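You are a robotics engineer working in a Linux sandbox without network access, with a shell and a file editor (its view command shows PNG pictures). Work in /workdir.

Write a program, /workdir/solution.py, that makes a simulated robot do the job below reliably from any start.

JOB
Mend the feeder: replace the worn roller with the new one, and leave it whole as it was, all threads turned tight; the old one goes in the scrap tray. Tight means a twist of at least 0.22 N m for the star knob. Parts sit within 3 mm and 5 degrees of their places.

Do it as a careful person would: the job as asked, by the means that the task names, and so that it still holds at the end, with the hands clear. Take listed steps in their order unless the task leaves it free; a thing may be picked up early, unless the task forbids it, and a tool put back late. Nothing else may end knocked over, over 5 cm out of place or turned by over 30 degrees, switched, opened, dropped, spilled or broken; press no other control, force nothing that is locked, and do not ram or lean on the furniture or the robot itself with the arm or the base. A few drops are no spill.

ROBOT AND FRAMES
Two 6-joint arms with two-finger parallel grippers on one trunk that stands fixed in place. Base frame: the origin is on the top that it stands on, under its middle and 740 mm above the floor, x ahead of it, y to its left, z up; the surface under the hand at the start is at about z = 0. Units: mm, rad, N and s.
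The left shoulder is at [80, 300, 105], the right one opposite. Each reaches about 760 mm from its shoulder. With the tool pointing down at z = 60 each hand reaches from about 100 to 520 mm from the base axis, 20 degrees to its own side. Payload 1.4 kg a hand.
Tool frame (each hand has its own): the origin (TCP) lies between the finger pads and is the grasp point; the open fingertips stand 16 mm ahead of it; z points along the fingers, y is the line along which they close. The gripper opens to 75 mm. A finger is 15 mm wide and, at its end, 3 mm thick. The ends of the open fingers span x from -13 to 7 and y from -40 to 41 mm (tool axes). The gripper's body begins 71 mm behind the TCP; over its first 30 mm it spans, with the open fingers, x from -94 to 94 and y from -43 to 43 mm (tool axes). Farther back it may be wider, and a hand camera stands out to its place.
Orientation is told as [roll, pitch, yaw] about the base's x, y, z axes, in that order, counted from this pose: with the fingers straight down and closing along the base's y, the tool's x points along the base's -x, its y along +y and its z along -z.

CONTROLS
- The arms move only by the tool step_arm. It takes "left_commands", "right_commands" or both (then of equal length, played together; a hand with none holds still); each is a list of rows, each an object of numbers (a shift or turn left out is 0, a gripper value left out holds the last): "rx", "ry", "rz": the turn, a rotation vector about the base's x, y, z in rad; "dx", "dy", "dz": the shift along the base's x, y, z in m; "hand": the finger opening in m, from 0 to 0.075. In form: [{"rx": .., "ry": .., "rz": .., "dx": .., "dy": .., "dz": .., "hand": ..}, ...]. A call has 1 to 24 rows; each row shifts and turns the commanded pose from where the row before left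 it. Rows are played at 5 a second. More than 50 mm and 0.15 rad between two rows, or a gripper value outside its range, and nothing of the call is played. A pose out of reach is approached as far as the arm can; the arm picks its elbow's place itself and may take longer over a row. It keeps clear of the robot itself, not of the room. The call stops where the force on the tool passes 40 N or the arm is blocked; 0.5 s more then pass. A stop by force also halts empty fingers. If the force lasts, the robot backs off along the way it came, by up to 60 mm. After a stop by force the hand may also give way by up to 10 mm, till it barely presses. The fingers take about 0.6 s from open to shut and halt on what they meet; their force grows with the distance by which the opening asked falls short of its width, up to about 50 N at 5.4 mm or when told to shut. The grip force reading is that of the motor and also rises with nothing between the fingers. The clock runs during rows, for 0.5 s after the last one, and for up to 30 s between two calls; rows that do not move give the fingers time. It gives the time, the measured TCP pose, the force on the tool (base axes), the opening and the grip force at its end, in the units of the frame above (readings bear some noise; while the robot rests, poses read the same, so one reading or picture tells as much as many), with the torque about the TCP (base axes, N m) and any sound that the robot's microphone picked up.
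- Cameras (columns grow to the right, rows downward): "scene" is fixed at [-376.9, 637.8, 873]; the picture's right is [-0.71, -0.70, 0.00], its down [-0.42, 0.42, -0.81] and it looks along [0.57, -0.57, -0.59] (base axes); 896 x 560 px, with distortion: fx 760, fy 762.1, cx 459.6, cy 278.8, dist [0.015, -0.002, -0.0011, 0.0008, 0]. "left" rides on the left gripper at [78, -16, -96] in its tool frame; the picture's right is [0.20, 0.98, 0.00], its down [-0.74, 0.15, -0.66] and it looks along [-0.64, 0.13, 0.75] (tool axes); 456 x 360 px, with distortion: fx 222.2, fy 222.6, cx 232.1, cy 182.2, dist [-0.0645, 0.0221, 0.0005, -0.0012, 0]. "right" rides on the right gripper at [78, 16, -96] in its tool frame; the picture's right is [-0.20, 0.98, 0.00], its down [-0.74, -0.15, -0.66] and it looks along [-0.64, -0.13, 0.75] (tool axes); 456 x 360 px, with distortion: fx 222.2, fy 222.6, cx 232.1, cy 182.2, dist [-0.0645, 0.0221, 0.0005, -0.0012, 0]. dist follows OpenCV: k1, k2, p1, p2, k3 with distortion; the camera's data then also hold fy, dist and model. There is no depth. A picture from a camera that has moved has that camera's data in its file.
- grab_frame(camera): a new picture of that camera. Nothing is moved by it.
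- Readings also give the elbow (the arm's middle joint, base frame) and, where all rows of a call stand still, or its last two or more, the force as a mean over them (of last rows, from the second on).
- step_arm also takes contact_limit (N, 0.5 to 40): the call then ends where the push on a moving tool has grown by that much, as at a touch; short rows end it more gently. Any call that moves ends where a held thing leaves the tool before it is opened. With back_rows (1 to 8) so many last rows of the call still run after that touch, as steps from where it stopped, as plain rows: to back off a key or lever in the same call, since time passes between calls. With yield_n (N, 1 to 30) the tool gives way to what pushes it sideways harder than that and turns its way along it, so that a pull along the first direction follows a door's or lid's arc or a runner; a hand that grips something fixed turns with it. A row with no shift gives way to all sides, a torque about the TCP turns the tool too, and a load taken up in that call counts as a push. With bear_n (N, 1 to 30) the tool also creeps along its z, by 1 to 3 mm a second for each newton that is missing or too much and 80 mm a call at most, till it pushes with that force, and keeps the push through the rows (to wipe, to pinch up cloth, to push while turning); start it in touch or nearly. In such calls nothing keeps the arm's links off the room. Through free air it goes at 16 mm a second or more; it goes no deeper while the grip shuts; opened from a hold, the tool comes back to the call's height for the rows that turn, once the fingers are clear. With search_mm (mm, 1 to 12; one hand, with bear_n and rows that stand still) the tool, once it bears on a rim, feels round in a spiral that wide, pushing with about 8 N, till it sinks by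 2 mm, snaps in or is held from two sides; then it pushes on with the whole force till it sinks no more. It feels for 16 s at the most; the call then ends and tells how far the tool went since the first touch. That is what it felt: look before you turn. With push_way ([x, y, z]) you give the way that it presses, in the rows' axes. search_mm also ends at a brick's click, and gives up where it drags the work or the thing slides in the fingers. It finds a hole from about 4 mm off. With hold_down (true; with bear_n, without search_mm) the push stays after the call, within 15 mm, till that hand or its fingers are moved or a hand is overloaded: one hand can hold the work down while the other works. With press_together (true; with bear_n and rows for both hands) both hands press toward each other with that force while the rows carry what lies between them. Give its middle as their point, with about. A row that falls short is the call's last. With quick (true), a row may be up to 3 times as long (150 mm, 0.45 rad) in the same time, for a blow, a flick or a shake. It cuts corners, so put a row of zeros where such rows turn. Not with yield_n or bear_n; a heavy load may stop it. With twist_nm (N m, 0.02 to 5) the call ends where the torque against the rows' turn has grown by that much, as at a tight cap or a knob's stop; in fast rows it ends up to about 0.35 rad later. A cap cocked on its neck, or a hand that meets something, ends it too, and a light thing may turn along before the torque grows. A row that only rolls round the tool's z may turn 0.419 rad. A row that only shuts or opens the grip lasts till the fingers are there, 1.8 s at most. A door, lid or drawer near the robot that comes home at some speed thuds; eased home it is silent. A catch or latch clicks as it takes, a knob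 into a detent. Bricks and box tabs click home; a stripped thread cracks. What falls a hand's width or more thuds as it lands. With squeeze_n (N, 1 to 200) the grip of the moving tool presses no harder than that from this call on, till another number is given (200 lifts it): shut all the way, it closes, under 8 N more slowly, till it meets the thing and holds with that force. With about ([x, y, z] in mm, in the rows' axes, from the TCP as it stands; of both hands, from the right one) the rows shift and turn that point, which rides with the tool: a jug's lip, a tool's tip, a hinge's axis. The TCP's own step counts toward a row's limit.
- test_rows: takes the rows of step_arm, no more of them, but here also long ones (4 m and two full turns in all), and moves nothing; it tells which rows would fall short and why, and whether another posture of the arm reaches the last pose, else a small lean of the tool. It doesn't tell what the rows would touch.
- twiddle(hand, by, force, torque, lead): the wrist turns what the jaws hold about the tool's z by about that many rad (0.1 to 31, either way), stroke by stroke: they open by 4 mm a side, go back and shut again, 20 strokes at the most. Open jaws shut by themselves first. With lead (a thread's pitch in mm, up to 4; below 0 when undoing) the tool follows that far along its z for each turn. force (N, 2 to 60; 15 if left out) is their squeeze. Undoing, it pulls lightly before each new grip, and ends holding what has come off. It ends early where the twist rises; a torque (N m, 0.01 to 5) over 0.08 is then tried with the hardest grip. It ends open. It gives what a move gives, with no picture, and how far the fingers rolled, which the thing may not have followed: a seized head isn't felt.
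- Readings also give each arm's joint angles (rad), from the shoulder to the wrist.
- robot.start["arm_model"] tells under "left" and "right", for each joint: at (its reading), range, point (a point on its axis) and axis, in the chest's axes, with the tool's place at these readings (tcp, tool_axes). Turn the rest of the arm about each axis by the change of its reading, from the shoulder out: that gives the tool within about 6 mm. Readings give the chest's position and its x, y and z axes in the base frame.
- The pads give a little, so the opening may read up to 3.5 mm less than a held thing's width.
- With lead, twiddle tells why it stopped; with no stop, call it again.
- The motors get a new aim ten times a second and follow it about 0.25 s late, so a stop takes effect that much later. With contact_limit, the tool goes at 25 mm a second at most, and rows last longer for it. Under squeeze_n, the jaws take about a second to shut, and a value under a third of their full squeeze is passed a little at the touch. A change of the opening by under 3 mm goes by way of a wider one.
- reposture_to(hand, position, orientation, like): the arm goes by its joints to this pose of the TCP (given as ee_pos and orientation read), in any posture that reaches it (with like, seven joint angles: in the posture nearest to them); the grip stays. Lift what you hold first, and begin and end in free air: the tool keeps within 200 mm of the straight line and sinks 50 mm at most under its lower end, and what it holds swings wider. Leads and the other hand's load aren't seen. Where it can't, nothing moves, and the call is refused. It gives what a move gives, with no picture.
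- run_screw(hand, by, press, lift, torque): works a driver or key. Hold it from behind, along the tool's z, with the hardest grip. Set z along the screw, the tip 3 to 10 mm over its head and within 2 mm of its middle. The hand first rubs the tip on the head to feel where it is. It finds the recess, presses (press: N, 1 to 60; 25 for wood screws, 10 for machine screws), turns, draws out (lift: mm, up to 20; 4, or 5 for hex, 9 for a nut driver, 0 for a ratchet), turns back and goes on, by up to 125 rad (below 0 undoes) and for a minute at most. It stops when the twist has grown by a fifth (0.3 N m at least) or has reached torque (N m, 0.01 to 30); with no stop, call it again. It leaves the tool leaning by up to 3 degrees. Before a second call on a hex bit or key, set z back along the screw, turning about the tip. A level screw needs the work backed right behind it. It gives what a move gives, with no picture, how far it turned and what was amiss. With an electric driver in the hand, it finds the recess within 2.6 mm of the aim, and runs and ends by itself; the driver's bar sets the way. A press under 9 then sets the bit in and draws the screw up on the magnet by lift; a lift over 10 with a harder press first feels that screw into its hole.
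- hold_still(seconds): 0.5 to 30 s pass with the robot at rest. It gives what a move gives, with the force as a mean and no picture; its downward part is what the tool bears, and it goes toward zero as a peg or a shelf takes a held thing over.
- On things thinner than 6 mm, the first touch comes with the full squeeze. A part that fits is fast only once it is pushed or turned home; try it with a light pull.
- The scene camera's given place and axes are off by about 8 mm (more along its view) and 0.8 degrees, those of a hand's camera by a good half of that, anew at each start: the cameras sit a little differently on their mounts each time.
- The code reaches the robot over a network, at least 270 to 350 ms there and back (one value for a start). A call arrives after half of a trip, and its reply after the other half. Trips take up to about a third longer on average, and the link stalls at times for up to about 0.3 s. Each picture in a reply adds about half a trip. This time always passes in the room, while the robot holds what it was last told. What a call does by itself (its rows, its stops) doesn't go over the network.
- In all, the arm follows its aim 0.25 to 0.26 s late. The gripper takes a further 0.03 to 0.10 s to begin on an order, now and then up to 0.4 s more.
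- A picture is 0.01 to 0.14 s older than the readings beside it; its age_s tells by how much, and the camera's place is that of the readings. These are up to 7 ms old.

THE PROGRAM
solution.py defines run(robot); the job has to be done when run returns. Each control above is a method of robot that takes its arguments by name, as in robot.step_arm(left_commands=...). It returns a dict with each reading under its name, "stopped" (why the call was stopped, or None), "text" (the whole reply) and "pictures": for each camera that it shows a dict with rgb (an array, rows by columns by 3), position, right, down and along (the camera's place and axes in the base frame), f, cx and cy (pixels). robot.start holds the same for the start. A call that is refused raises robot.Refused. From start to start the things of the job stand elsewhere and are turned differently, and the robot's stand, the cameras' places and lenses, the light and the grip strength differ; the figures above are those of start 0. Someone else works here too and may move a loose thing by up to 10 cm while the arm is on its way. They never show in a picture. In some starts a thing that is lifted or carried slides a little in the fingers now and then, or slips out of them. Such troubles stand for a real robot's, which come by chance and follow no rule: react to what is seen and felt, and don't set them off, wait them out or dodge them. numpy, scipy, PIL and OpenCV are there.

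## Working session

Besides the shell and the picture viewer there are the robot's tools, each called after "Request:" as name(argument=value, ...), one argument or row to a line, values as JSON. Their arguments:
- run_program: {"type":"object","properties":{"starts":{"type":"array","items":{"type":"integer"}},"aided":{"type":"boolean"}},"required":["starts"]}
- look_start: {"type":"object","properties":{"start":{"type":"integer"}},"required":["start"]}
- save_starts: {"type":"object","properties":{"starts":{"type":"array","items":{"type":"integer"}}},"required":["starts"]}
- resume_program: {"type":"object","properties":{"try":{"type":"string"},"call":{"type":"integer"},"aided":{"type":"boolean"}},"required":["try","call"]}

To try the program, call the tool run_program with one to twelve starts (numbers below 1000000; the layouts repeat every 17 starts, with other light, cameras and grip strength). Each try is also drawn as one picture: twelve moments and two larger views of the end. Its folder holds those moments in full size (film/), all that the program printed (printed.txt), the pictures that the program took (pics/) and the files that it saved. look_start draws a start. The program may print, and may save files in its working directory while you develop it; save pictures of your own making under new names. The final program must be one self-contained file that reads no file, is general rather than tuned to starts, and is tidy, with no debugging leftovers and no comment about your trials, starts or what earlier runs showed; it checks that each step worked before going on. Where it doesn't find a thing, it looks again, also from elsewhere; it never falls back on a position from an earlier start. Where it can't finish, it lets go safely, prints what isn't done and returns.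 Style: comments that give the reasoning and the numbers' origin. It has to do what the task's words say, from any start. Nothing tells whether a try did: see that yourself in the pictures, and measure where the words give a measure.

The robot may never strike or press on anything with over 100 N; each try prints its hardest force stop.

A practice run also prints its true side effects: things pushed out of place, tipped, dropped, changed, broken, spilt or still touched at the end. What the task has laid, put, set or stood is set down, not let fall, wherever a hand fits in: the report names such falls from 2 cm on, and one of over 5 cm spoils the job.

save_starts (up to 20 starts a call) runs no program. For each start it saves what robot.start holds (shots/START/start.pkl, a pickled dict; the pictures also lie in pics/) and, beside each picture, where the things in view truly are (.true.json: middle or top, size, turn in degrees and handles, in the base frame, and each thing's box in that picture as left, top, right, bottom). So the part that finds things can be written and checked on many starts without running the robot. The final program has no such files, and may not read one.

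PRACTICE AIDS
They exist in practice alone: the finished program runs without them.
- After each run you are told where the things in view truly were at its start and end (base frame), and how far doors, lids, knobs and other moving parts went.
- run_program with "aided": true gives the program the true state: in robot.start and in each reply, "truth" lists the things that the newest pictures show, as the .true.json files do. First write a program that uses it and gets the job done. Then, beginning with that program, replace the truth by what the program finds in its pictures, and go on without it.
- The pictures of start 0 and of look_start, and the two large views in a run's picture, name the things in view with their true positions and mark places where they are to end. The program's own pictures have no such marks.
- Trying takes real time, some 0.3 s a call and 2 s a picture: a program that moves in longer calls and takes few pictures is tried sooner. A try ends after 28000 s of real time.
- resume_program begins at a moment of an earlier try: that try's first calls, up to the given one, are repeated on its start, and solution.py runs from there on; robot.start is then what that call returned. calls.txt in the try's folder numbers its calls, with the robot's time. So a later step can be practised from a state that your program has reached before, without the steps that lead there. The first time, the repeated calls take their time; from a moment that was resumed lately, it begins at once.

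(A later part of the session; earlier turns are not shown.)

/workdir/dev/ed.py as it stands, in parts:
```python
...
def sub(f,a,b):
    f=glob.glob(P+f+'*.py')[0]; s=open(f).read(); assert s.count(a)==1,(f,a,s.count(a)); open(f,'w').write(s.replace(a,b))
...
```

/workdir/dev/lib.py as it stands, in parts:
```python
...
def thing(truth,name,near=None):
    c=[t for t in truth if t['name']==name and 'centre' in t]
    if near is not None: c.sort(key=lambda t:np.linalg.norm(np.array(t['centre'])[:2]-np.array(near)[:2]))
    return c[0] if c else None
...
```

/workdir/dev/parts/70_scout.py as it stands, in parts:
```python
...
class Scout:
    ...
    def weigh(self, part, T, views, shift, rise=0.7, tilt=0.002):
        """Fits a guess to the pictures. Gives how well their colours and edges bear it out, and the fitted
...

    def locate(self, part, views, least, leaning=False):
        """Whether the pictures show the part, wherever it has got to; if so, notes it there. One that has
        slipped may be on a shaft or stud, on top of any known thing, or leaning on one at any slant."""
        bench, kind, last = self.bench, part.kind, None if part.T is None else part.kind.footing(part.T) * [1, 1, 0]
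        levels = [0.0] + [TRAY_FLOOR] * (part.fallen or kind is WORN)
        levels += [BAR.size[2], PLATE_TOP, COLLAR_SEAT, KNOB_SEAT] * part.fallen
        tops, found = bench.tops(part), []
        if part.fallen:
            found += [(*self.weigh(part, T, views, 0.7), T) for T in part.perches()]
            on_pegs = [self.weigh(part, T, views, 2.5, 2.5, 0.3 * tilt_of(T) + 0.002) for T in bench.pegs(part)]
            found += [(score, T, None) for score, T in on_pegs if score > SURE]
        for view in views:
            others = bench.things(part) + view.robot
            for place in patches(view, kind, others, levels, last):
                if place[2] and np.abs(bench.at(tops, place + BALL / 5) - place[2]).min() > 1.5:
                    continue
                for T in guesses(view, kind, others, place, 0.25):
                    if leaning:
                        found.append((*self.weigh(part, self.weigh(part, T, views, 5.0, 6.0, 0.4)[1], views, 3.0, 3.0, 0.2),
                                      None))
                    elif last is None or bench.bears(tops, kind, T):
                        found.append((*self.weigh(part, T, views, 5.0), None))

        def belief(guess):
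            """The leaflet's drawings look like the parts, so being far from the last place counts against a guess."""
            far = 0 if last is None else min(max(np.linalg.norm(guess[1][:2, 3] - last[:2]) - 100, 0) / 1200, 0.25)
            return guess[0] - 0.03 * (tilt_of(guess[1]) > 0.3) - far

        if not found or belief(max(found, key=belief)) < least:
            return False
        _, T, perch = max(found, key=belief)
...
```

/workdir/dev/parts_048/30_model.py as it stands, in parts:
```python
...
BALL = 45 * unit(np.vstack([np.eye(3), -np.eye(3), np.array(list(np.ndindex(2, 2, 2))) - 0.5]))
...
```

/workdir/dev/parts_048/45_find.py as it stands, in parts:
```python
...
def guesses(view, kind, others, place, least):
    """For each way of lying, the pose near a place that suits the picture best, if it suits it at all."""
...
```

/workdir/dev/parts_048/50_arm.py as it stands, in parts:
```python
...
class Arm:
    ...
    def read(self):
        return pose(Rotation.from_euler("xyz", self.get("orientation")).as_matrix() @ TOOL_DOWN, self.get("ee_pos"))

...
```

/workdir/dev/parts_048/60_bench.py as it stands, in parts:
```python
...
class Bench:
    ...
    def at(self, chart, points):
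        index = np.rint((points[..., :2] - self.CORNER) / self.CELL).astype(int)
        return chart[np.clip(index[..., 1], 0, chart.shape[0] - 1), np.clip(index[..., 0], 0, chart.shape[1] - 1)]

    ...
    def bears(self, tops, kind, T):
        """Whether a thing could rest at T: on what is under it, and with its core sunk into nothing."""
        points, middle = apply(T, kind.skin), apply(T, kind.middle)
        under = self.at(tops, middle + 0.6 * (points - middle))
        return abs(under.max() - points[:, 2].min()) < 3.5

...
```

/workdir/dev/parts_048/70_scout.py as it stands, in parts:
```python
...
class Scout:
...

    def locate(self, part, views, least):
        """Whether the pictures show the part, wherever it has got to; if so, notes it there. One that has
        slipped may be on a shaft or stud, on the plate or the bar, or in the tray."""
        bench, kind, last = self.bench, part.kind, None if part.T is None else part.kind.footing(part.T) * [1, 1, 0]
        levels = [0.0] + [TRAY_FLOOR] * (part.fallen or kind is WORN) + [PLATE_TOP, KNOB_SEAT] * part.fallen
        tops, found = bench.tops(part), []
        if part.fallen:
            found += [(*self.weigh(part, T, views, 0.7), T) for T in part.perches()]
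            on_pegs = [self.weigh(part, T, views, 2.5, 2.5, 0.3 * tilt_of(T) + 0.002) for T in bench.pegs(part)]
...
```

```bash
cd /workdir; cat > /tmp/e1.py <<'EOF'
exec(open('/workdir/dev/ed.py').read())
sub('70','def locate(self, part, views, least, leaning=False):','def locate(self, part, views, least):')
sub('70','slipped may be on a shaft or stud, on top of any known thing, or leaning on one at any slant."""','slipped may be on a shaft or stud, in the tray, or on top of any other known thing."""')
sub('70','''                if place[2] and np.abs(bench.at(tops, place + BALL / 5) - place[2]).min() > 1.5:
                    continue
                for T in guesses(view, kind, others, place, 0.25):
                    if leaning:
                        found.append((*self.weigh(part, self.weigh(part, T, views, 5.0, 6.0, 0.4)[1], views, 3.0, 3.0, 0.2),
                                      None))
                    elif last is None or bench.bears(tops, kind, T):
                        found.append((*self.weigh(part, T, views, 5.0), None))
''','''                if place[2] == 0 or np.abs(bench.at(tops, place + BALL / 5) - place[2]).min() < 1.5:
                    found += [(*self.weigh(part, T, views, 5.0), None) for T in guesses(view, kind, others, place, 0.25)
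                              if last is None or bench.bears(tops, kind, T)]
''')
EOF
python3 /tmp/e1.py; awk 'length>120 {print FILENAME": "FNR}' dev/parts/*.py; cat dev/parts/80_handle.py
```

```text
# ---------------------------------------------------------------- picking and placing

ANY_YAW = np.radians(np.arange(0, 360, 15))
GENTLY = {"contact_limit": 20}      # N; the joints' friction alone reads as up to 15
SLACK_GRIP, FULL_GRIP = 6, 200      # N; the first still carries a roller, the second lifts the limit
SLANTS = (0.78, 0.68, 0.35, 0.0, -0.3, -0.48, -0.58)      # beyond these leans the gripper's body meets the bench


class Target:
    """Where a part is to rest: the place, the yaws allowed, and the height up to which a shaft guides it. With
    tilt, it is let go tilted by that much; with lean, at whatever tilt it has when the tool leans by that much."""

    def __init__(self, place, yaws=ANY_YAW, guided=0.0, tilt=0.0, lean=None):
        self.place, self.yaws, self.guided, self.tilt, self.lean = place, yaws, guided, tilt, lean

    def poses(self, kind, hold):
        """The part's poses there, when the tool has this pose in the part's frame."""
        T = pose(rot([self.tilt, 0, 0])) if self.lean is None else tool_pose((0, 0, 0), 0, self.lean) @ inv(hold)
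        T = kind.grounded(T) if tilt_of(T) else T
        return [upright(self.place, yaw) @ T for yaw in self.yaws]


def seat_of(part):
    return Target(part.seat[:3, 3], [yaw_of(part.seat)] if part.kind is BAR else ANY_YAW, guided=part.entry + 4)


def turns_of(kind):
    """The turns about a standing part's axis at which the fingers find the same faces."""
    return np.arange(0, 6.28, max(kind.period, ANY_YAW[1]))


def hold_on(kind, turn, lean, back=0.0):
    """The tool's pose in a part's frame: turned about the part's axis, leaned, and drawn back."""
    return tool_pose([0, 0, kind.grip_height], turn, lean) @ pose(None, -GRIP_POINT - back * UP)


def opening_for(kind, hold):
    """The part's width between the fingers, and 9 mm on either side."""
    return min(np.ptp(kind.skin @ hold[:3, 1]) + 18, 75)


def outcome(kind, hold, lean):
    """The tilt that a part drops to when it is let go with the tool at a lean, plus the angle that it drops by."""
    tilt = tilt_of(tool_pose((0, 0, 0), 0, lean) @ inv(hold))
    tilt = tilt if kind is KNOB else min(tilt, np.pi - tilt)      # the other parts' ends are alike
    rest = min(kind.tilts, key=lambda rest: abs(rest - tilt))
    return rest + abs(rest - tilt)


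def odd_holds(part):
    """(cost, hold) for the grips on a part at any slant, and on the bar also away from its middle."""
    kind, axis = part.kind, part.T[:3, 2]
    if kind is BAR:
        upper_side = pose(rot([-np.pi / 2, 0, 0]), [0, 2, 7]) if on_side(part.T) else np.eye(4)
        return [(0.02 * back + 0.05 * abs(slant) + abs(x) / 200,
                 shifted(upper_side, [x, 0, 0]) @ hold_on(BAR, turn, slant, back))
                for x, turn, slant, back in product(range(-120, 121, 20), (0, np.pi), SLANTS[1:6], (0, 3))]
    if abs(axis[2]) > 0.9:
        yaws = yaw_of(part.T) + turns_of(kind)
    else:
        yaws = np.arctan2(axis[1], axis[0]) + np.arange(0, 6.28, np.pi if kind is KNOB else np.pi / 2)
    middle = apply(part.T, kind.grip_height * UP if part.standing() else kind.skin.mean(0))
    return [(0.02 * back + 0.05 * abs(slant),
             inv(part.T) @ tool_pose(middle, yaw, slant) @ pose(None, -GRIP_POINT - back * UP))
            for yaw, slant, back in product(yaws, SLANTS, (0, 3, 6))]


def balanced(hold):
    """Whether a part can be lifted in a hold. The pads let the bar tip from 0.3 N m on, and a grip
    60 mm off its middle bears 0.18."""
    return abs(apply(hold, GRIP_POINT)[0]) < 61


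class Handler(Scout):
    """Plans grips that suit both ends of a move, and carries parts."""

    # -- planning

    def best_pair(self, arm, kind, pairs, heights, guided, ahead):
        """Of (part's pose, hold) pairs, the one within reach and clear of other things at which the
        wrist is rolled the least. The fingers must close on a level line and lean by 47 degrees at most.
        Planning ahead asks for more room, since the grip will not come out just as planned."""
        gap_left, room = (1.5, 0.06) if ahead else (-2.5, 0.025)

        def roll(tool):
            return abs(wrap(yaw_of(tool) - arm.heading(tool[:3, 3])))

        def cost(pair):
            return roll(pair[0] @ pair[1]) + np.pi * self.bench.mishaps(pair[0] @ pair[1])

        for T, hold in sorted(pairs, key=cost):
            tool = T @ hold
            if (tool[2, 2] < -0.68 and (abs(tool[2, 1]) < 0.2 or kind is BAR)
                    and roll(tool) < 2.0 and arm.distance(T[:3, 3]) < 640
                    and self.bench.clearance(heights, apply(tool, arm.skin(opening_for(kind, hold)))) > gap_left
                    and all(arm.reaches(shifted(tool, rise * UP), room) for rise in {0, max(guided - T[2, 3], 0)})
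                    and arm.let_near(tool)):
                return T, hold
        return None

    def resting_pose(self, arm, part, hold, target, heights, ahead=False):
        pairs = [(T, hold) for T in target.poses(part.kind, hold)]
        pair = self.best_pair(arm, part.kind, pairs, heights, target.guided, ahead)
        return pair and pair[0]

    def serves(self, arm, part, hold, targets, heights):
        return any(self.resting_pose(arm, part, hold, target, heights, True) is not None for target in targets)

    def plan(self, part, targets_for, arms, leans=None, wanted=lambda target: True):
        """An arm and a hold that serve both where a standing part is and at one of that arm's targets."""
        kind, leans = part.kind, leans or (0, 0.09, 0.17, 0.26, 0.35, 0.45)      # a lean gains height
        guided = part.entry + 4 if part.state == "seated" else 0.0
        arms = sorted(arms, key=lambda arm: arm.distance(part.middle()))
        targets = {arm: targets_for(arm) for arm in arms}
        # A change of hands is worth it where it saves two steps of lean.
        options = sorted([(k + 1.5 * (arm is not self.working), arm, lean, back) for arm in arms
                          for k, lean in enumerate(leans) for back in (0, 3)], key=lambda option: option[0])
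        for heights in (self.bench.heights(part, 6), self.bench.heights(part, 3)):
            for _, arm, lean, back in options:
                pairs = [(part.T, hold_on(kind, turn, lean, back)) for turn in turns_of(kind)]
                # The bar's two holds differ in where it can go without being swung round; the others' are all alike.
                groups = [[pair] for pair in pairs] if kind is BAR else [pairs]
                pairs = [self.best_pair(arm, kind, group, heights, guided, True) for group in groups]
                for target, (_, hold) in product(targets[arm], filter(None, pairs)):
                    if self.serves(arm, part, hold, [target], heights) and wanted(target):
                        return arm, hold
        return None

    def plan_relay(self, part, plan_on):
        """A grip and the places for a change of grip: one from which the plan goes on, else any that both arms
        reach. To be turned round, the bar has to lie so that the wrist can take it either way."""
        was, shared, goes_on = (part.T, part.state), self.parking(part, self.arms), {}

        def leads_on(target):
            if target not in goes_on:
                try:
                    part.T, part.state = upright(target.place, target.yaws[0]), "loose"
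                    goes_on[target] = plan_on()
                finally:
                    part.T, part.state = was
            return goes_on[target]

        plan = self.plan(part, lambda arm: shared + self.parking(part, [arm]), self.arms, wanted=leads_on)
        if plan:
            return plan, list(filter(goes_on.get, goes_on))
        plan = self.plan(part, lambda arm: shared, self.arms)
        return plan, plan and shared

    def plan_awkward(self, part):
        """Any grip that gets a part out of a tight corner to a free place: at a slant, or off the bar's middle.
        A toppled part is let go with the tool leaning the other way. That turns it by up to 78 degrees, and it
        drops onto its end; where there is no room for that, it is laid across the arm's heading for next time."""
        kind, options = part.kind, []
        for cost, hold in odd_holds(part):
            tilt, last = min((outcome(kind, hold, lean), lean) for lean in SLANTS)
            options.append((cost + tilt * (kind is not BAR) + self.bench.mishaps(part.T @ hold), hold, last))
        spots = {arm: self.bench.spots(part, [arm])[:4] for arm in self.arms}
        for heights in (self.bench.heights(part, 3), self.bench.heights(part, 0)):
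            for _, hold, last in sorted(options, key=lambda option: option[0]):
                for arm in sorted(self.arms, key=lambda arm: arm is not self.working):
                    if self.best_pair(arm, kind, [(part.T, hold)], heights, 0.0, True):
                        targets = (self.sliding(part) if not balanced(hold) else
                                   self.parking(part, [arm]) if part.standing() or kind is BAR else
                                   self.slanted(arm, spots[arm], [last]))
                        if self.serves(arm, part, hold, targets, heights):
                            return arm, hold
        return None

    @staticmethod
    def slanted(arm, spots, leans):
        """With the wrist rolled by 75 to 90 degrees, both leans are in reach all over the bench."""
        return [Target(place, arm.heading(place) + np.radians([75, -75, 90, -90]), lean=lean)
                for lean in leans for place, _ in spots]

    def sliding(self, part):
        tilt = np.pi / 2 * on_side(part.T)
        return [Target(place, [yaw_of(part.T)], tilt=tilt) for place in self.bench.ways_out(part)]

    def parking(self, part, arms):
        """A bar on its edge topples once it leans by 24 degrees, so it is let go at 38."""
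        spots = self.bench.spots(part, arms)
        if part.kind is not BAR:
            return [Target(place) for place, _ in spots]
        tilts = np.radians([90 - 38, 90 + 38]) if on_side(part.T) else [0.0]
        return [Target(place, [yaw + turn], tilt=tilt) for turn in (0, np.pi) for place, yaw in spots for tilt in tilts]

    def fetch(self, part, targets_for, arms=None, leans=None):
        """Gets the part into a hand that can bring it to a target. Where no one grip does that, it is
        first stood up, or handed over on the bench."""
        for arm in self.arms:
            if arm.held:
                self.park(arm)
        plan_on = partial(self.plan, part, targets_for, arms or self.arms, leans)
        for _ in range(8):
            if part.state == "lost":
                self.search(part)
            direct = part.standing() and plan_on()
            plan, relay = self.plan_relay(part, plan_on) if part.standing() and not direct else (direct, None)
            arm, hold = plan or self.plan_awkward(part) or (None, None)
            if arm is None and self.working is None:
                raise Trouble(f"no hand can get hold of the {part.name}")
            if arm is None:
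                self.rest(self.working)      # it may be in the other hand's way
            elif not arm.calibrated:
                self.calibrate(arm)      # its reach is known only then
            elif not balanced(hold):
                self.drag(arm, part, hold)
            else:
                self.take(arm, part, hold)
                if direct:
                    return arm
                self.set_down(arm, relay or self.free_places(arm))
        raise Trouble(f"no grip on the {part.name} suits where it has to go")

    # -- doing

    def steer(self, arm, goal, within, lever=0.0):
        """Small moves till the tool is at the goal; a turn counts as the way it makes at the lever's end."""
        for _ in range(4):
            shift, turn = gap(arm.true(), goal)
            if np.linalg.norm(shift[:2]) + lever * abs(turn[2]) < within and abs(shift[2]) < 1.5:
                return True
            if not arm.move(goal):
                raise Trouble(f"the {arm.side} hand met something")
        return False

    def lower(self, arm, goal):
        if not arm.move(goal, **GENTLY):
            self.check_grip(arm)
            self.bench.met.append(goal)
            raise Trouble(f"the {arm.side} hand met something on its way down")

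    def close_on(self, arm, part, hold):
        """Shuts the fingers; the pads give, so they read up to 3.5 mm less than the part's width."""
        off = (inv(arm.true()) @ part.T - inv(hold))[:3, 3] * [1, 0, 1]      # the fingers centre it along y
        arm.grip(0)
        width = np.ptp(part.kind.skin @ hold[:3, 1])
        if not -6 < arm.width() - width < 5:
            part.state = "lost" if part.state == "loose" else part.state
            raise Trouble(f"the fingers closed to {arm.width():.0f} mm on the {part.name}")
        arm.hold(part, shifted(inv(hold), off), arm.width())

    def grasp(self, arm, part, hold):
        self.travel(arm, part.T @ hold, opening_for(part.kind, hold))
        if part.state != "loose":
            self.look(arm)
        elif not self.track(arm, part):
            raise Trouble(f"the {part.name} was not where it had been")
        self.lower(arm, shifted(part.T @ hold, 2 * UP))
        view = self.look(arm)
        if part.state == "loose":
            self.confirm(part, view)      # the fingers may hide too much of it by now
        self.steer(arm, part.T @ hold, 1.2, part.kind.size[0] / 2)
        self.close_on(arm, part, hold)

    def drag(self, arm, part, hold):
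        """Slides the bar along the bench: gripped near its end and lifted, it would tip in the fingers."""
        heights, targets = self.bench.heights(part, 0), self.sliding(part)
        self.grasp(arm, part, hold)
        poses = (self.resting_pose(arm, part, hold, target, heights) for target in targets)
        goal = next((T for T in poses if T is not None), part.T)
        arm.press(shifted(arm.true(), (goal - part.T)[:3, 3] * [1, 1, 0]), 10, **GENTLY)
        self.release(arm, "loose")
        self.travel(arm, arm.true())
        self.search(part)

    def ease(self, arm, z):
        """Moves a roller along its shaft to a height, in a slack grip. The wrist gives under a load, which
        can cock a roller till it locks; held so lightly, it rights itself."""
        try:
            arm.grip(0, squeeze_n=SLACK_GRIP)
            arm.press(shifted(arm.true(), (z - arm.held.T[2, 3]) * UP), **GENTLY)
        finally:
            arm.grip(0, squeeze_n=FULL_GRIP)
        self.look(arm)

    def lift(self, arm, z):
        """Draws the held part straight up to a height; False if it holds on."""
        part = arm.held
        top = shifted(arm.true(), (z - part.T[2, 3]) * UP)
        lifted = arm.press(top, 15, contact_limit=30)
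        self.check_grip(arm)
        if not lifted and part.deep_on_shaft():
            self.ease(arm, part.entry)
            lifted = arm.press(top, 15, contact_limit=30)
            self.check_grip(arm)
        return lifted

    def take(self, arm, part, hold):
        state = part.state
        self.grasp(arm, part, hold)
        was = part.T
        lifted = self.lift(arm, max(part.entry + 5 if state == "seated" else 0, was[2, 3] + 20))
        if not lifted or part.T[2, 3] < was[2, 3] + 5:
            arm.press(was @ inv(arm.in_hand), **GENTLY)
            on_thread = part.kind is KNOB and was[2, 3] > KNOB_SEAT + 4
            self.release(arm, "seated" if on_thread else state)
            part.T = was
            raise Trouble(f"the {part.name} is stuck")
        self.look(arm)

    def release(self, arm, state):
        """Takes the push off first, or the open hand would spring down."""
        part, hold = arm.held, inv(arm.in_hand)
        self.check_grip(arm)
        arm.press(arm.true())
        arm.grip(opening_for(part.kind, hold))
        arm.held, part.state = None, state

    def carry(self, arm, targets):
        """Goes above the first target that suits the grip; gives it, and the part's pose there."""
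        part, hold = arm.held, inv(arm.in_hand)
        for heights in (self.bench.heights(part, margin) for margin in (12, 6, 3, 0)):
            for target in targets:
                T = self.resting_pose(arm, part, hold, target, heights)
                if T is not None and self.bench.route(arm, T @ hold, None):
                    self.travel(arm, T @ hold)
                    return target, T
        raise Trouble(f"the {part.name} cannot be brought to its place with this grip")

    def put(self, arm, T):
        """Lowers the part to rest at T. The last 5 mm lie beyond it: they allow for errors of height."""
        part = arm.held
        self.lower(arm, shifted(T, 8 * UP) @ inv(arm.in_hand))
        arm.press(shifted(T, -5 * UP) @ inv(arm.in_hand), **GENTLY)
        self.check_grip(arm)
        if part.T[2, 3] > T[2, 3] + 6:
            self.bench.met.append(T @ inv(arm.in_hand))
            raise Trouble(f"the {part.name} does not come down to rest")
        self.release(arm, "loose")
        part.T, part.fallen = shifted(T, (part.T[:3, 3] - T[:3, 3]) * [1, 1, 0]), False
        if part.kind is BAR and on_side(T):      # drawn straight up, the lower finger would set it on edge again
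            arm.move(arm.true() @ pose(None, -35 * UP))
        self.travel(arm, arm.true())
        if tilt_of(T) > 0.01:
            self.search(part)      # it has dropped to some rest
        else:
            self.track(arm, part)

    def set_down(self, arm, targets):
        part = arm.held
        for _ in range(3):
            target, T = self.carry(arm, targets)
            self.look(arm)
            if self.bench.fits(self.bench.elbow_room(part), part.kind, target.place, yaw_of(T), gap=18):
                return self.put(arm, T)
            targets = [other for other in targets if np.linalg.norm(other.place - target.place) > 60]
        raise Trouble(f"there is no free place for the {part.name}")

    def free_places(self, arm):
        """Where the held part can be set down: upright if the grip allows it, else at a slant."""
        part, hold = arm.held, inv(arm.in_hand)
        targets = self.parking(part, [arm])
        if part.kind is not BAR:
            leans = sorted(SLANTS, key=lambda lean: outcome(part.kind, hold, lean))
            targets += self.slanted(arm, self.bench.spots(part, [arm])[:5], leans)
        return targets

    def park(self, arm):
        self.set_down(arm, self.free_places(arm))

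    def line_up(self, arm, T):
        """Holds the part 3 mm over its shaft or stud, till a picture shows it on the axis."""
        part = arm.held
        over = shifted(T, (part.entry + 3 - T[2, 3]) * UP)
        for _ in range(5):
            view = self.look(arm)
            if np.linalg.norm(rotvec(arm.in_hand[:3, :3].T @ arm.taken_as[:3, :3])) > 0.07:
                raise Trouble(f"the {part.name} has turned in the fingers")
            shift, turn = gap(part.T, over)
            miss = np.linalg.norm(shift[:2]) + part.kind.size[0] / 2 * abs(turn[2])
            if view.fixed and miss < 1.2 and abs(shift[2]) < 2:
                break
            self.steer(arm, over @ inv(arm.in_hand), 0.9, part.kind.size[0] / 2)
        arm.anchor()

    def feel_around(self, arm, T):
        """Pushes toward T along a spiral 3 mm wide, twisting a little for the bar's two ends. Friction holds
        the part off its command, so the spiral is shifted by as much as it stands off the axis."""
        centre = shifted(T, np.clip((T - arm.true() @ arm.in_hand)[:3, 3], -3, 3) * [1, 1, 0])
        twists = [np.r_[3 * np.sqrt(k / 23) * rot(0.9 * k * UP)[:, 0], 0.012 * np.sin(0.55 * k) * UP]
                  for k in range(1, 24)]
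        poses = [twist_pose(twist, T[:3, 3]) @ centre for twist in twists] + [T]
        arm.drive([(arm.as_read(part_at @ inv(arm.in_hand)), None) for part_at in poses])

    def push_to(self, arm, T, z, beyond):
        """Pushes the part down its axis to a height, feeling around if it stops short. The arm is a
        spring of 0.8 N/mm, so the way beyond sets the force."""
        part, goal = arm.held, shifted(T, (z - beyond - T[2, 3]) * UP)
        arm.press(goal @ inv(arm.in_hand), **GENTLY)
        self.check_grip(arm)
        if part.T[2, 3] > z + 2.5 and not part.deep_on_shaft():
            self.feel_around(arm, shifted(T, (max(z - beyond, part.T[2, 3] - 10) - T[2, 3]) * UP))
            arm.press(goal @ inv(arm.in_hand), **GENTLY)
            self.check_grip(arm)
        for _ in range(2):
            if part.T[2, 3] > z + 2.5 and part.deep_on_shaft():
                self.ease(arm, z - beyond)
        return part.T[2, 3] <= z + 2.5

    def insert(self, arm):
        """Slides the held part down its shaft or studs onto its seat, and lets go of it there."""
        part = arm.held
        _, T = self.carry(arm, [seat_of(part)])
        for _ in range(3):
            self.line_up(arm, T)
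            if self.push_to(arm, T, part.entry - 6, 2) and self.push_to(arm, T, T[2, 3], 6):
                self.release(arm, "seated")
                part.T, part.fallen = T, False
                return
            self.lift(arm, part.entry + 8)
        raise Trouble(f"the {part.name} does not go onto its seat")
```

```bash
cd /workdir; cat dev/parts/60_bench.py; cat dev/parts/30_model.py
```

```text
# ---------------------------------------------------------------- what stands where

class Part(Item):
    """A thing of the job. Its state is "seated" (on its shaft or studs), "loose" (at rest at T), "held" or
    "lost". stops are the heights of its underside at which it can stay on its shaft or studs; at the
    last one it meets them."""

    def __init__(self, name, kind, seat=None, stops=(0.0,)):
        super().__init__(name, kind.solids, seat)
        self.kind, self.seat, self.stops, self.entry = kind, seat, stops, stops[-1]
        self.state = "lost" if seat is None else "seated"
        self.fallen = False      # from a slip till a hand has set it down again

    def middle(self):
        return apply(self.T, self.kind.middle)

    def standing(self):
        return tilt_of(self.T) < 0.3

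    def home(self):
        return self.state == "seated" and abs(self.T[2, 3] - self.seat[2, 3]) < 2.5

    def deep_on_shaft(self):
        return (self.kind in (ROLLER, WORN) and self.T[2, 3] < self.entry - 10
                and np.linalg.norm((self.T - self.seat)[:2, 3]) < 6)

    def perches(self):
        """The poses in which it may have dropped back onto its shaft or studs."""
        turns = np.array([0, 1, -1]) * KNOB.period / 3 if self.kind is KNOB else [0.0]
        return [upright(np.r_[self.seat[:2, 3], z], yaw_of(self.seat) + turn) for z in self.stops for turn in turns]


class Bench:
    """The known things, and maps of the bench top: where it has been seen bare, and how high things are."""

    CELL, CORNER = 3.0, np.array([-150.0, -810.0])
    GRID = np.dstack([*np.meshgrid(np.arange(300) * CELL - 150, np.arange(540) * CELL - 810), np.zeros((540, 300))])

    def __init__(self, feet):
        self.pillars = np.array(feet + [np.zeros(3)])      # the arms' feet and the post between them, 45 mm in radius
        self.from_robot = np.linalg.norm(self.GRID[:, :, None] - self.pillars, axis=3).min(2)
        self.frame, self.bar, self.rollers, self.collars, self.knobs, self.parts = None, None, [], [], [], []
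        self.bare, self.once_bare = np.zeros((2,) + self.GRID.shape[:2], bool)
        self.leaflet = np.zeros(self.bare.shape, np.float32)      # its height over each cell
        self.met = []      # tool poses on the way to which the hand met something

    def set_feeder(self, T):
        """Takes the feeder to stand at T, whole."""
        self.frame = Item("feeder", FRAME, T)
        self.rollers = [Part("roller", ROLLER, T @ seat, ROLLER_STOPS) for seat in ROLLER_SEATS]
        self.collars = [Part("collar", COLLAR, T @ seat, (COLLAR_SEAT, SHAFT_TOP)) for seat in COLLAR_SEATS]
        self.bar = Part("bar", BAR, T @ BAR_SEATS[0], (BAR_SEAT, SHAFT_TOP, STUD_TOP))
        self.knobs = [Part(f"{side} knob", KNOB, T @ seat, (THREAD_TOP, STUD_TOP))
                      for side, seat in zip(("right", "left"), KNOB_SEATS)]
        self.parts = self.rollers + self.collars + [self.bar] + self.knobs

    def things(self, but=None):
        present = [part for part in self.parts if part.state in ("seated", "loose") and part is not but]
        return present + ([self.frame] if self.frame else [])

    def landmarks(self):
        """What the cameras take their bearings from: the feeder's parts whose outline is exact."""
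        return [self.frame] + [p for p in self.parts if p.home() and p.kind in (ROLLER, BAR)]

    def pegs(self, part):
        """The poses of a roller or collar that has dropped onto a shaft or stud near by: cocked on its tip,
        or as far down as it goes on one that is not its own."""
        for y, top in [(y, SHAFT_TOP) for y in SHAFTS] + [(y, STUD_TOP) for y in STUDS]:
            T = self.frame.T @ upright([0, y, BAR_SEAT])
            if part.kind not in (KNOB, BAR) and np.linalg.norm((T - part.T)[:2, 3]) < 50:
                yield from [T] * int(np.linalg.norm((T - part.seat)[:2, 3]) > 10)
                for way in np.arange(8) * np.pi / 4:
                    yield T @ pose(rot(rot(way * UP) @ [0.45, 0, 0]), (top - 5 - BAR_SEAT) * UP)

    def at(self, chart, points):
        index = np.rint((points[..., :2] - self.CORNER) / self.CELL).astype(int)
        return chart[np.clip(index[..., 1], 0, chart.shape[0] - 1), np.clip(index[..., 0], 0, chart.shape[1] - 1)]

    def note(self, view, close):
        """Marks the bench as bare where a picture shows it so. A close picture also takes the mark
        back where it shows something, 12 mm wide or more, that no known thing accounts for."""
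        pixels = view.project(self.GRID)
        shown = view.inside(pixels) & ((self.GRID - view.T[:3, 3]) @ view.T[:3, 2] > 50)
        plain = np.zeros(shown.shape, np.float32)
        plain[shown] = suits(sample(view.colour, pixels[shown]), "bench")
        coarse, shape = cells(view, 6)
        covered = widen((cast(view, self.things() + view.robot, coarse)[1] >= 0).reshape(shape), 1)
        shown[shown] = sample(covered.astype(np.float32), (pixels[shown] + 0.5) / 6 - 0.5) < 0.3
        self.bare |= shown & (cv2.medianBlur(plain, 5) > 0.4)
        self.once_bare |= self.bare
        if close:
            strange = shown & (plain < 0.03) & (np.linalg.norm(self.GRID - view.T[:3, 3], axis=2) < 300)
            self.bare &= cv2.morphologyEx(strange.astype(np.uint8), cv2.MORPH_OPEN, np.ones((4, 4))) == 0

    def behind(self):
        """The far side of the feeder, where the leaflet stands."""
        return apply(inv(self.frame.T), self.GRID)[..., 0] > 50

    def place_leaflet(self):
        """Fits the leaflet's footprint, with a bare rim before and beside it, into what was never seen bare."""
        def covered(points, T, rim):
            x, y, _ = np.moveaxis(apply(inv(T), points), -1, 0)
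            return (-rim < x) & (x < LEAFLET_DEPTH) & (np.abs(y) < LEAFLET_WIDTH / 2 + rim)

        near = np.linalg.norm(self.GRID - self.frame.T[:3, 3], axis=2) < 520
        hidden = np.where(self.once_bare, -1, self.behind() & near & (self.tops() == 0)).astype(np.float32)
        hidden, around, found = np.pad(hidden, 90), self.GRID[:181, :181] - self.GRID[90, 90], []
        for yaw in yaw_of(self.frame.T) + np.radians(np.arange(-40, 41, 2)):
            T = upright((0, 0, 0), yaw)
            shape = (2.0 * covered(around, T, 0) - covered(around, T, 20)).astype(np.float32)
            _, score, _, (column, row) = cv2.minMaxLoc(cv2.matchTemplate(hidden, shape, cv2.TM_CCORR))
            found.append((score, shifted(T, self.GRID[row, column])))
        T = max(found, key=lambda fit: fit[0])[1]
        self.leaflet = (covered(self.GRID, T, 0) * LEAFLET_SLOPE * apply(inv(T), self.GRID)[..., 0]).astype(np.float32)

    def tops(self, but=None):
        """For each cell, the height of the known things."""
        top = np.zeros(self.bare.shape, np.float32)
        shapes = [apply(item.T, solid.points) for item in self.things(but) for solid in item.solids]
        for points in sorted(shapes, key=lambda points: points[:, 2].max()):
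            outline_cells = cv2.convexHull(np.rint((points[:, :2] - self.CORNER) / self.CELL).astype(np.int32))
            cv2.fillConvexPoly(top, outline_cells, float(points[:, 2].max()))
        return top

    def bears(self, tops, kind, T):
        """Whether a thing could rest at T: on what is under it, and with its core sunk into nothing."""
        points, middle = apply(T, kind.skin), apply(T, kind.middle)
        under = self.at(tops, middle + 0.6 * (points - middle))
        return abs(under.max() - points[:, 2].min()) < 3.5

    def heights(self, but=None, margin=3.0):
        """For each cell, the height to stay above."""
        top = self.tops(but)
        if self.frame:
            # Whatever hides the bench on the far side is taken to rise as steeply as a leaflet on its stand.
            unknown = self.behind() & ~self.once_bare & (top == 0)
            inward = self.CELL * cv2.distanceTransform(unknown.astype(np.uint8), cv2.DIST_L2, 3)
            top = np.max([top, self.leaflet, LEAFLET_SLOPE * (inward - 15)], axis=0)
        size = 2 * int(round(margin / self.CELL)) + 1
        top = cv2.dilate(top, cv2.getStructuringElement(cv2.MORPH_ELLIPSE, (size, size)))
        return np.where(self.from_robot < 55, 1000, top)

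    def clearance(self, heights, points):
        return (points[:, 2] - self.at(heights, points)).min()

    def nearest_pillar(self, points):
        return min(self.pillars, key=lambda pillar: np.linalg.norm((points - pillar)[:, :2], axis=1).min())

    def elbow_room(self, part):
        """For each cell, how far it is to the nearest place that is not free for the part."""
        free = self.bare & (self.heights(part, 0) == 0)
        return self.CELL * cv2.distanceTransform(free.astype(np.uint8), cv2.DIST_L2, 5)

    def fits(self, room, kind, places, yaw, gap=28.0):
        """Whether a part may stand at the places, with a gap around it for the open fingers."""
        half = (kind.size[0] - kind.size[1]) / 2
        spine = np.linspace(-half, half, 13)[:, None] * [np.cos(yaw), np.sin(yaw), 0]
        return self.at(room, places[..., None, :] + spine).min(-1) >= kind.size[1] / 2 + gap

    def mishaps(self, tool):
        """How often the hand has met something on its way to about this pose."""
        return sum(np.linalg.norm((tool - met)[:2, 3]) < 25 and abs(wrap(yaw_of(tool) - yaw_of(met))) < 0.5
                   for met in self.met)

    def spots(self, part, arms):
        """Free places (place, yaw) for a part within easy reach of the arms, the nearest first."""
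        room, places = self.elbow_room(part), self.GRID[::5, ::5][~self.behind()[::5, ::5]]
        far, near = np.max([arm.distance(places) for arm in arms], axis=0), self.at(self.from_robot, places)
        keep = (near > 170) & (far < 430) & (places[:, 0] > self.pillars[0, 0])      # the bench ends behind the feet
        for met in self.met:
            keep &= np.linalg.norm((places - met[:3, 3])[:, :2], axis=1) > 45
        cost = (np.linalg.norm((places - part.middle())[:, :2], axis=1)
                + 1.5 * (np.maximum(far - 330, 0) + np.maximum(240 - near, 0)))
        places, cost = places[keep], cost[keep]
        turns, most = (np.radians([0, 30, -30, 60, -60, 90]), 5) if part.kind is BAR else ([0.0], 12)
        found = []
        for turn in turns:
            yaw, chosen = yaw_of(part.T) + turn, []
            for k in sorted(np.flatnonzero(self.fits(room, part.kind, places, yaw)), key=lambda k: cost[k]):
                if len(chosen) < most and np.all(np.linalg.norm(places[chosen] - places[k], axis=1) > 40):
                    chosen.append(k)
            found += [(cost[k] + 100 * abs(turn), places[k], yaw) for k in chosen]
        return [(place, yaw) for _, place, yaw in sorted(found, key=lambda entry: entry[0])]

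    def ways_out(self, part):
        """Places to which a part on the bench can slide in a straight line, those with the most room first."""
        heights, points = self.heights(part, 0), apply(part.T, part.kind.skin)
        room = self.CELL * cv2.distanceTransform((self.once_bare & (heights == 0)).astype(np.uint8), cv2.DIST_L2, 5)
        worth = np.minimum(self.from_robot, 240) + np.minimum(room, 80)
        ways = [rot(angle * UP) @ [length, 0, 0] for angle in np.arange(0, 6.28, np.pi / 8) for length in (50, 100)]
        places = [part.T[:3, 3] + way for way in ways
                  if not any(self.at(heights, points + share * way).any() for share in (0.2, 0.4, 0.6, 0.8, 1.0, 1.1))]
        return sorted((place for place in places if self.at(worth, place) > self.at(worth, part.T[:3, 3]) + 20),
                      key=lambda place: -self.at(worth, place))

    @staticmethod
    def stations(arm, goal, farthest):
        """Tool poses, a row apart, that lead around the arm's foot to the goal, on an arc no wider than farthest."""
        ends, tilts = [], []
        for share, T in enumerate((arm.true(), goal)):
            heading = arm.heading(T[:3, 3])
            ends.append([heading, arm.distance(T[:3, 3]), T[2, 3], wrap(yaw_of(T) - heading), share])
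            tilts.append(rot(-yaw_of(T) * UP) @ T[:3, :3])
        legs, tilt = np.repeat(ends, 2, axis=0), rotvec(tilts[1] @ tilts[0].T)
        turning = np.abs(legs[2] - legs[1])[[0, 3]].sum() > 0.5
        legs[1:3, 1] = np.clip(legs[1:3, 1], TURNING_ROOM * turning, farthest)
        stations = [legs[0]]
        for a, b in zip(legs, legs[1:]):
            change = b - a
            way = np.hypot(change[0] * max(a[1], b[1]), change[1])
            turn = abs(change[0] + change[3]) + change[4] * np.linalg.norm(tilt)
            stations += list(np.linspace(a, b, int(np.ceil(max(way / 28, turn / 0.135, change[4]))) + 1)[1:])
        return [pose(rot((heading + roll) * UP) @ rot(share * tilt) @ tilts[0], arm.around(heading, distance, z))
                for heading, distance, z, roll, share in stations]

    def cleared(self, arm, T, body, heights):
        """The tool's pose, raised till its body clears everything by 12 mm; None if that is out of reach."""
        pivot = arm.in_hand[:3, 3] if arm.held else None
        for _ in range(8):
            lean = arm.least_lean(arm.as_read(T), pivot=pivot)[0]
            if lean == np.inf:
                return None
            points = apply(arm.leaned(T, lean, pivot), body)
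            lack = 12 - self.clearance(heights, points)
            if lack < 2:
                break
            # What is too high to get over is the robot itself, and that is passed at more of a distance.
            away = unit((T[:3, 3] - self.nearest_pillar(points)) * [1, 1, 0])
            T = shifted(T, lack * UP if lack < 400 else 12 * away)
        return T if lack < 400 else None

    def arc(self, arm, goal, body, heights):
        """Clear tool poses that end above the goal, or None. Only the leaflet asks for over 190 mm; rather
        than climb it, the hand is drawn in for the way round."""
        paths = []
        for farthest in (np.inf, 330, 290, 250, TURNING_ROOM):
            path = [self.cleared(arm, T, body, heights) for T in self.stations(arm, goal, farthest)]
            if all(T is not None for T in path):
                paths.append(np.array(path))
                if paths[-1][:, 2, 3].max() <= max(path[0][2, 3], path[-1][2, 3], 190):
                    break
        return min(paths, key=lambda path: path[:, 2, 3].max(), default=None)

    def route(self, arm, goal, width):
        """Steps that lead straight up and to a place above the goal, or None. A loose roller may stand anywhere,
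        unseen. A load may slide down the fingers: it gets 8 mm more where the arm reaches that high."""
        heights, hand = np.maximum(self.heights(margin=12), ROLLER.size[2]), arm.skin(max(arm.width(), width or 0))
        loads = [apply(arm.in_hand, arm.held.kind.skin) + slide * UP for slide in (8, 0)] if arm.held else [hand[:0]]
        for load in loads:
            path = self.arc(arm, goal, np.vstack([hand, load]), heights)
            if path is not None:
                # The tool trails its command, so it waits a row at the top before it goes sideways.
                path[:, 2, 3] = [path[max(k - 1, 0):k + 2, 2, 3].max() for k in range(len(path))]
                return arm.line(arm.read(), arm.as_read(path[0]), 20) + [(arm.as_read(T), width) for T in path]
        return None

# ---------------------------------------------------------------- shapes

class Solid:
    """A convex body of one material; the parts are unions of these."""

    def __init__(self, points, material):
        hull = ConvexHull(points)
        self.points = np.asarray(points, float)[hull.vertices]
        self.planes = hull.equations[np.unique(np.round(hull.equations, 3), axis=0, return_index=True)[1]]
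        self.middle = (self.points.min(0) + self.points.max(0)) / 2
        self.radius = np.linalg.norm(self.points - self.middle, axis=1).max()
        self.material = material

    def hit(self, origin, rays):
        """How far each unit ray goes till it enters the body; inf if it misses."""
        result = np.full(len(rays), np.inf)
        to = self.middle - origin
        near = np.flatnonzero(to @ to - (rays @ to) ** 2 < self.radius ** 2)
        if len(near):
            rate = rays[near] @ self.planes[:, :3].T
            rate[np.abs(rate) < 1e-9] = 1e-9
            t = -(self.planes[:, :3] @ origin + self.planes[:, 3]) / rate
            enter = np.where(rate < 0, t, -np.inf).max(1)
            leave = np.where(rate > 0, t, np.inf).min(1)
            result[near] = np.where((enter <= leave) & (enter > 0), enter, np.inf)
        return result


def turned(profile, material, at=(0, 0), sides=32, phase=0.0):
    """A body of revolution about an upright axis, from its (radius, height) pairs."""
    angles = phase + np.arange(sides) * 2 * np.pi / sides
    return Solid([[at[0] + r * np.cos(a), at[1] + r * np.sin(a), z] for r, z in profile for a in angles], material)


def rod(radius, low, high, material, at=(0, 0), bevel=0.0, sides=32):
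    profile = [(radius, low + bevel), (radius, high - bevel)]
    if bevel:
        profile += [(radius - bevel, low), (radius - bevel, high)]
    return turned(profile, material, at, sides)


def block(low, high, material, bevel=0.0):
    low, high = np.array(low, float), np.array(high, float)
    points = []
    for corner in np.ndindex(2, 2, 2):
        inward = bevel * (1 - 2 * np.array(corner))
        for axis in range(3):
            points.append(np.where(corner, high, low) + inward * (np.arange(3) != axis))
    return Solid(points, material)


def corners(solids):
    return np.vstack([solid.points for solid in solids])


def skin(solids, step=9.0):
    """Points all over the solids: their corners and, on those with few corners, lines between them."""
    lines = [np.linspace(a, b, int(np.linalg.norm(b - a) / step) + 2) for solid in solids if len(solid.points) <= 8
             for a, b in combinations(solid.points, 2)]
    return np.unique(np.round(np.vstack(lines + [corners(solids)]) * 2) / 2, axis=0)


class Item:
    """A thing's solids and its pose."""

    def __init__(self, name, solids, T):
        self.name, self.solids, self.T = name, solids, T


class Kind:
    """A sort of part. It is gripped along its y, grip_height over its underside, and looks the same
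    after a turn by period. rests are the tilts (rad, about its x) at which it can lie on a level."""

    def __init__(self, solids, period, rests=(0.0,), grip_height=None):
        self.solids, self.period, self.grip_height = solids, period, grip_height
        self.material, self.skin = solids[0].material, skin(solids)
        self.size = np.ptp(self.skin, axis=0)
        self.middle = np.array([0, 0, self.size[2] / 2])
        self.tilts, self.rests = rests, [self.grounded(pose(rot([tilt, 0, 0]))) for tilt in rests]

    def footing(self, T):
        """The point under its middle that is as high as its lowest point."""
        return np.r_[apply(T, self.middle)[:2], apply(T, self.skin)[:, 2].min()]

    def grounded(self, T):
        return shifted(T, -self.footing(T))

    def lying(self, rest, step):
        """Its poses in one of its rests around the origin, turned in steps of about this size."""
        period = self.period if abs(rest[2, 2]) > 0.99 else 2 * np.pi
        for yaw in np.linspace(-period / 2, period / 2, max(int(period / step), 1), endpoint=False):
            yield upright((0, 0, 0), yaw if period > step else 0.0) @ rest


# The feeder's own frame: origin on the bench under the middle shaft, y along the bar, the label
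# toward -x. All sizes (mm) are measured on the parts from close pictures.
SHAFTS, STUDS = (-60.0, 0.0, 60.0), (-115.0, 115.0)
ROLLER_SEAT, COLLAR_SEAT, BAR_SEAT, KNOB_SEAT = 22.0, 64.0, 83.0, 97.0
PLATE_TOP, SHAFT_TOP, STUD_TOP = 16.3, 95.0, 107.5
PITCH, THREAD_TOP = 1.25, 105.0      # M8; a knob takes the thread with its underside at this height
ROLLER_STOPS = (ROLLER_SEAT, SHAFT_TOP)

FRAME = [block([-49.8, -144.4, 0], [49.8, 144.4, PLATE_TOP], "green", 2.7),
         block([-47.2, -50, 16], [-32.9, 50, 16.5], "white")]
FRAME += [turned([(6.2, 16), (6.2, 20.7)], "black", (x, y), 6) for x in (-35.9, 35.9) for y in (-134, 134)]
FRAME += [rod(9.8, 16, BAR_SEAT, "steel", (0, y)) for y in STUDS]
FRAME += [rod(4, BAR_SEAT, STUD_TOP, "steel", (0, y), 0.7, 16) for y in STUDS]
FRAME += [rod(5, 16, SHAFT_TOP, "steel", (0, y), 1.3, 16) for y in SHAFTS]

# The loose parts have their origin in the middle of their underside. A grip height leaves the finger
# tips, 6 mm below it, clear of what the part stands on. A knob on its side may lean on its hub, at 64 degrees.
HUB = [rod(13, 0.0, 0.3, "white"), rod(13, 41.9, 42.2, "white"), rod(6, -0.1, 0.3, "black"), rod(6, 42, 42.3, "black")]
HOLES = [rod(5.5 if x in SHAFTS else 4.8, -0.05, 14.05, "black", (x, 0), sides=20) for x in SHAFTS + STUDS]
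LOBES = [rod(6.5, 13, 26, "black", (12.5 * np.cos(a), 12.5 * np.sin(a)), 1.5, 16) for a in np.arange(6) * np.pi / 3]
ROUND = 1e-3
ROLLER = Kind([rod(23.9, 0.1, 42.1, "blue", bevel=1.75)] + HUB, ROUND, (0, np.pi / 2), 27)
WORN = Kind([turned([(r, 21.1 + end * z) for r, z in ((21.8, 0), (23.9, 14), (23.9, 19.2), (22.2, 21))], "worn")
             for end in (1, -1)] + HUB, ROUND, (0, np.pi / 2), 27)
COLLAR = Kind([rod(12, 0, 18, "brass")], ROUND, (0, np.pi / 2), 10)
BAR = Kind([block([-135, -16, 0], [135, 16, 14], "alu")] + HOLES, np.pi, (0,), 9)
KNOB = Kind([rod(10, 0, 13, "black"), rod(15, 13, 26, "black", bevel=1.5, sides=18)] + LOBES,
            np.pi / 3, (0, np.pi, np.radians(64), np.pi / 2), 14)
TRAY_FLOOR = 4.0
TRAY_WALL = np.array([[x * (half - short), half - inward, z] for half, z in ((61, 0), (64, 35))
                      for short, inward in ((6, 0), (3, 3)) for x in (-1, 1)])
TRAY = Kind([block([-58, -58, 0], [58, 58, TRAY_FLOOR], "red")]
            + [Solid(TRAY_WALL @ rot(k * np.pi / 2 * UP), "red") for k in range(4)], np.pi / 2)

# The leaflet on its stand leans back: 420 wide, and from its front edge on 265 high within 135.
LEAFLET_WIDTH, LEAFLET_DEPTH, LEAFLET_SLOPE = 420.0, 135.0, 2.0

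# Where each part sits in the feeder's frame, and the whole feeder as one body to search for.
ROLLER_SEATS = [upright([0, y, ROLLER_SEAT]) for y in SHAFTS]
COLLAR_SEATS = [upright([0, y, COLLAR_SEAT]) for y in SHAFTS]
BAR_SEATS = [upright([0, 0, BAR_SEAT], np.pi / 2)]
KNOB_SEATS = [upright([0, y, KNOB_SEAT], np.pi / 2) for y in STUDS]
FEEDER = Kind(FRAME + [Solid(apply(seat, solid.points), solid.material) for kind, seats in (
    (ROLLER, ROLLER_SEATS), (COLLAR, COLLAR_SEATS), (BAR, BAR_SEATS), (KNOB, KNOB_SEATS))
    for seat in seats for solid in kind.solids[:2]], np.pi)

# The left hand's fingers as its camera sees them, measured at several openings: from the root along
# the outer edge to the tip and back along the inner edge, y counted from the pad's face. The right
# hand is its mirror image.
FINGER_LINES = {
    -1: np.array([[7.2, -24.6, -56.9], [6.9, -6.4, -12.7], [6.3, -1.9, 15.0], [5.0, 0.7, 15.5],
                  [-8.7, 0.8, 12.3], [-59.1, -2.3, -41.6]]),
    1: np.array([[7.5, 22.4, -52.7], [7.1, 6.2, -12.4], [6.7, 1.7, 14.4], [4.3, 0.1, 16.5],
                 [-6.8, -0.4, 15.2], [-59.2, 3.0, -41.5]]),
}
# One finger and the gripper's body, a little too large, for what they hide.
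FINGER = {side: [Solid(np.array([[8, -1, 17], [8, 4, 17], [-10, -1, 17], [-10, 4, 17], [8, -1, -13], [8, 8, -13],
                                 [-37, 0, -13]]) * [1, side, 1], "black"),
                 Solid(np.array([[8, -1, -13], [8, 8, -13], [-37, 0, -13], [8, 27, -57], [8, 27, -75], [8, 0, -75],
                                 [-78, 1, -57], [-78, 27, -57]]) * [1, side, 1], "black")] for side in (-1, 1)}
PALM = [block([-90, -66, -95], [14, 66, -65], "black")]


# An arm's foot plate, the post between the arms, and the corners of a ball as thick as their joints.
FOOT_PLATE = [block([-30, -102, 0], [46, 102, 1], "black")]
POST = Item("robot", [rod(45, 0, 100, "black", sides=12)], np.eye(4))
BALL = 45 * unit(np.vstack([np.eye(3), -np.eye(3), np.array(list(np.ndindex(2, 2, 2))) - 0.5]))
RIDING = ("robot", "held")      # the names of the items that move with a hand's camera


def gripper_items(T, width):
    return [Item("robot", PALM, T)] + [Item("robot", FINGER[s], T @ pose(None, [0, s * width / 2, 0])) for s in (-1, 1)]


GRIP_POINT = np.array([0.0, 0.0, 10.0])      # in the tool frame, 6 mm short of the finger tips
FINGER_SKIN = {side: skin(FINGER[side]) for side in (-1, 1)}
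# The body as the robot's data give it, up to where only the camera's stalk goes on, and the fingers'
# rail, which hangs 22 mm lower on the far side.
BODY_SKIN = np.hstack([np.mgrid[-94:16:12j, -45:45:10j, -101:-71:2j].reshape(3, -1),
                       np.mgrid[-96:-68:5j, -46:46:13j, -49:-49:1j].reshape(3, -1)]).T
```

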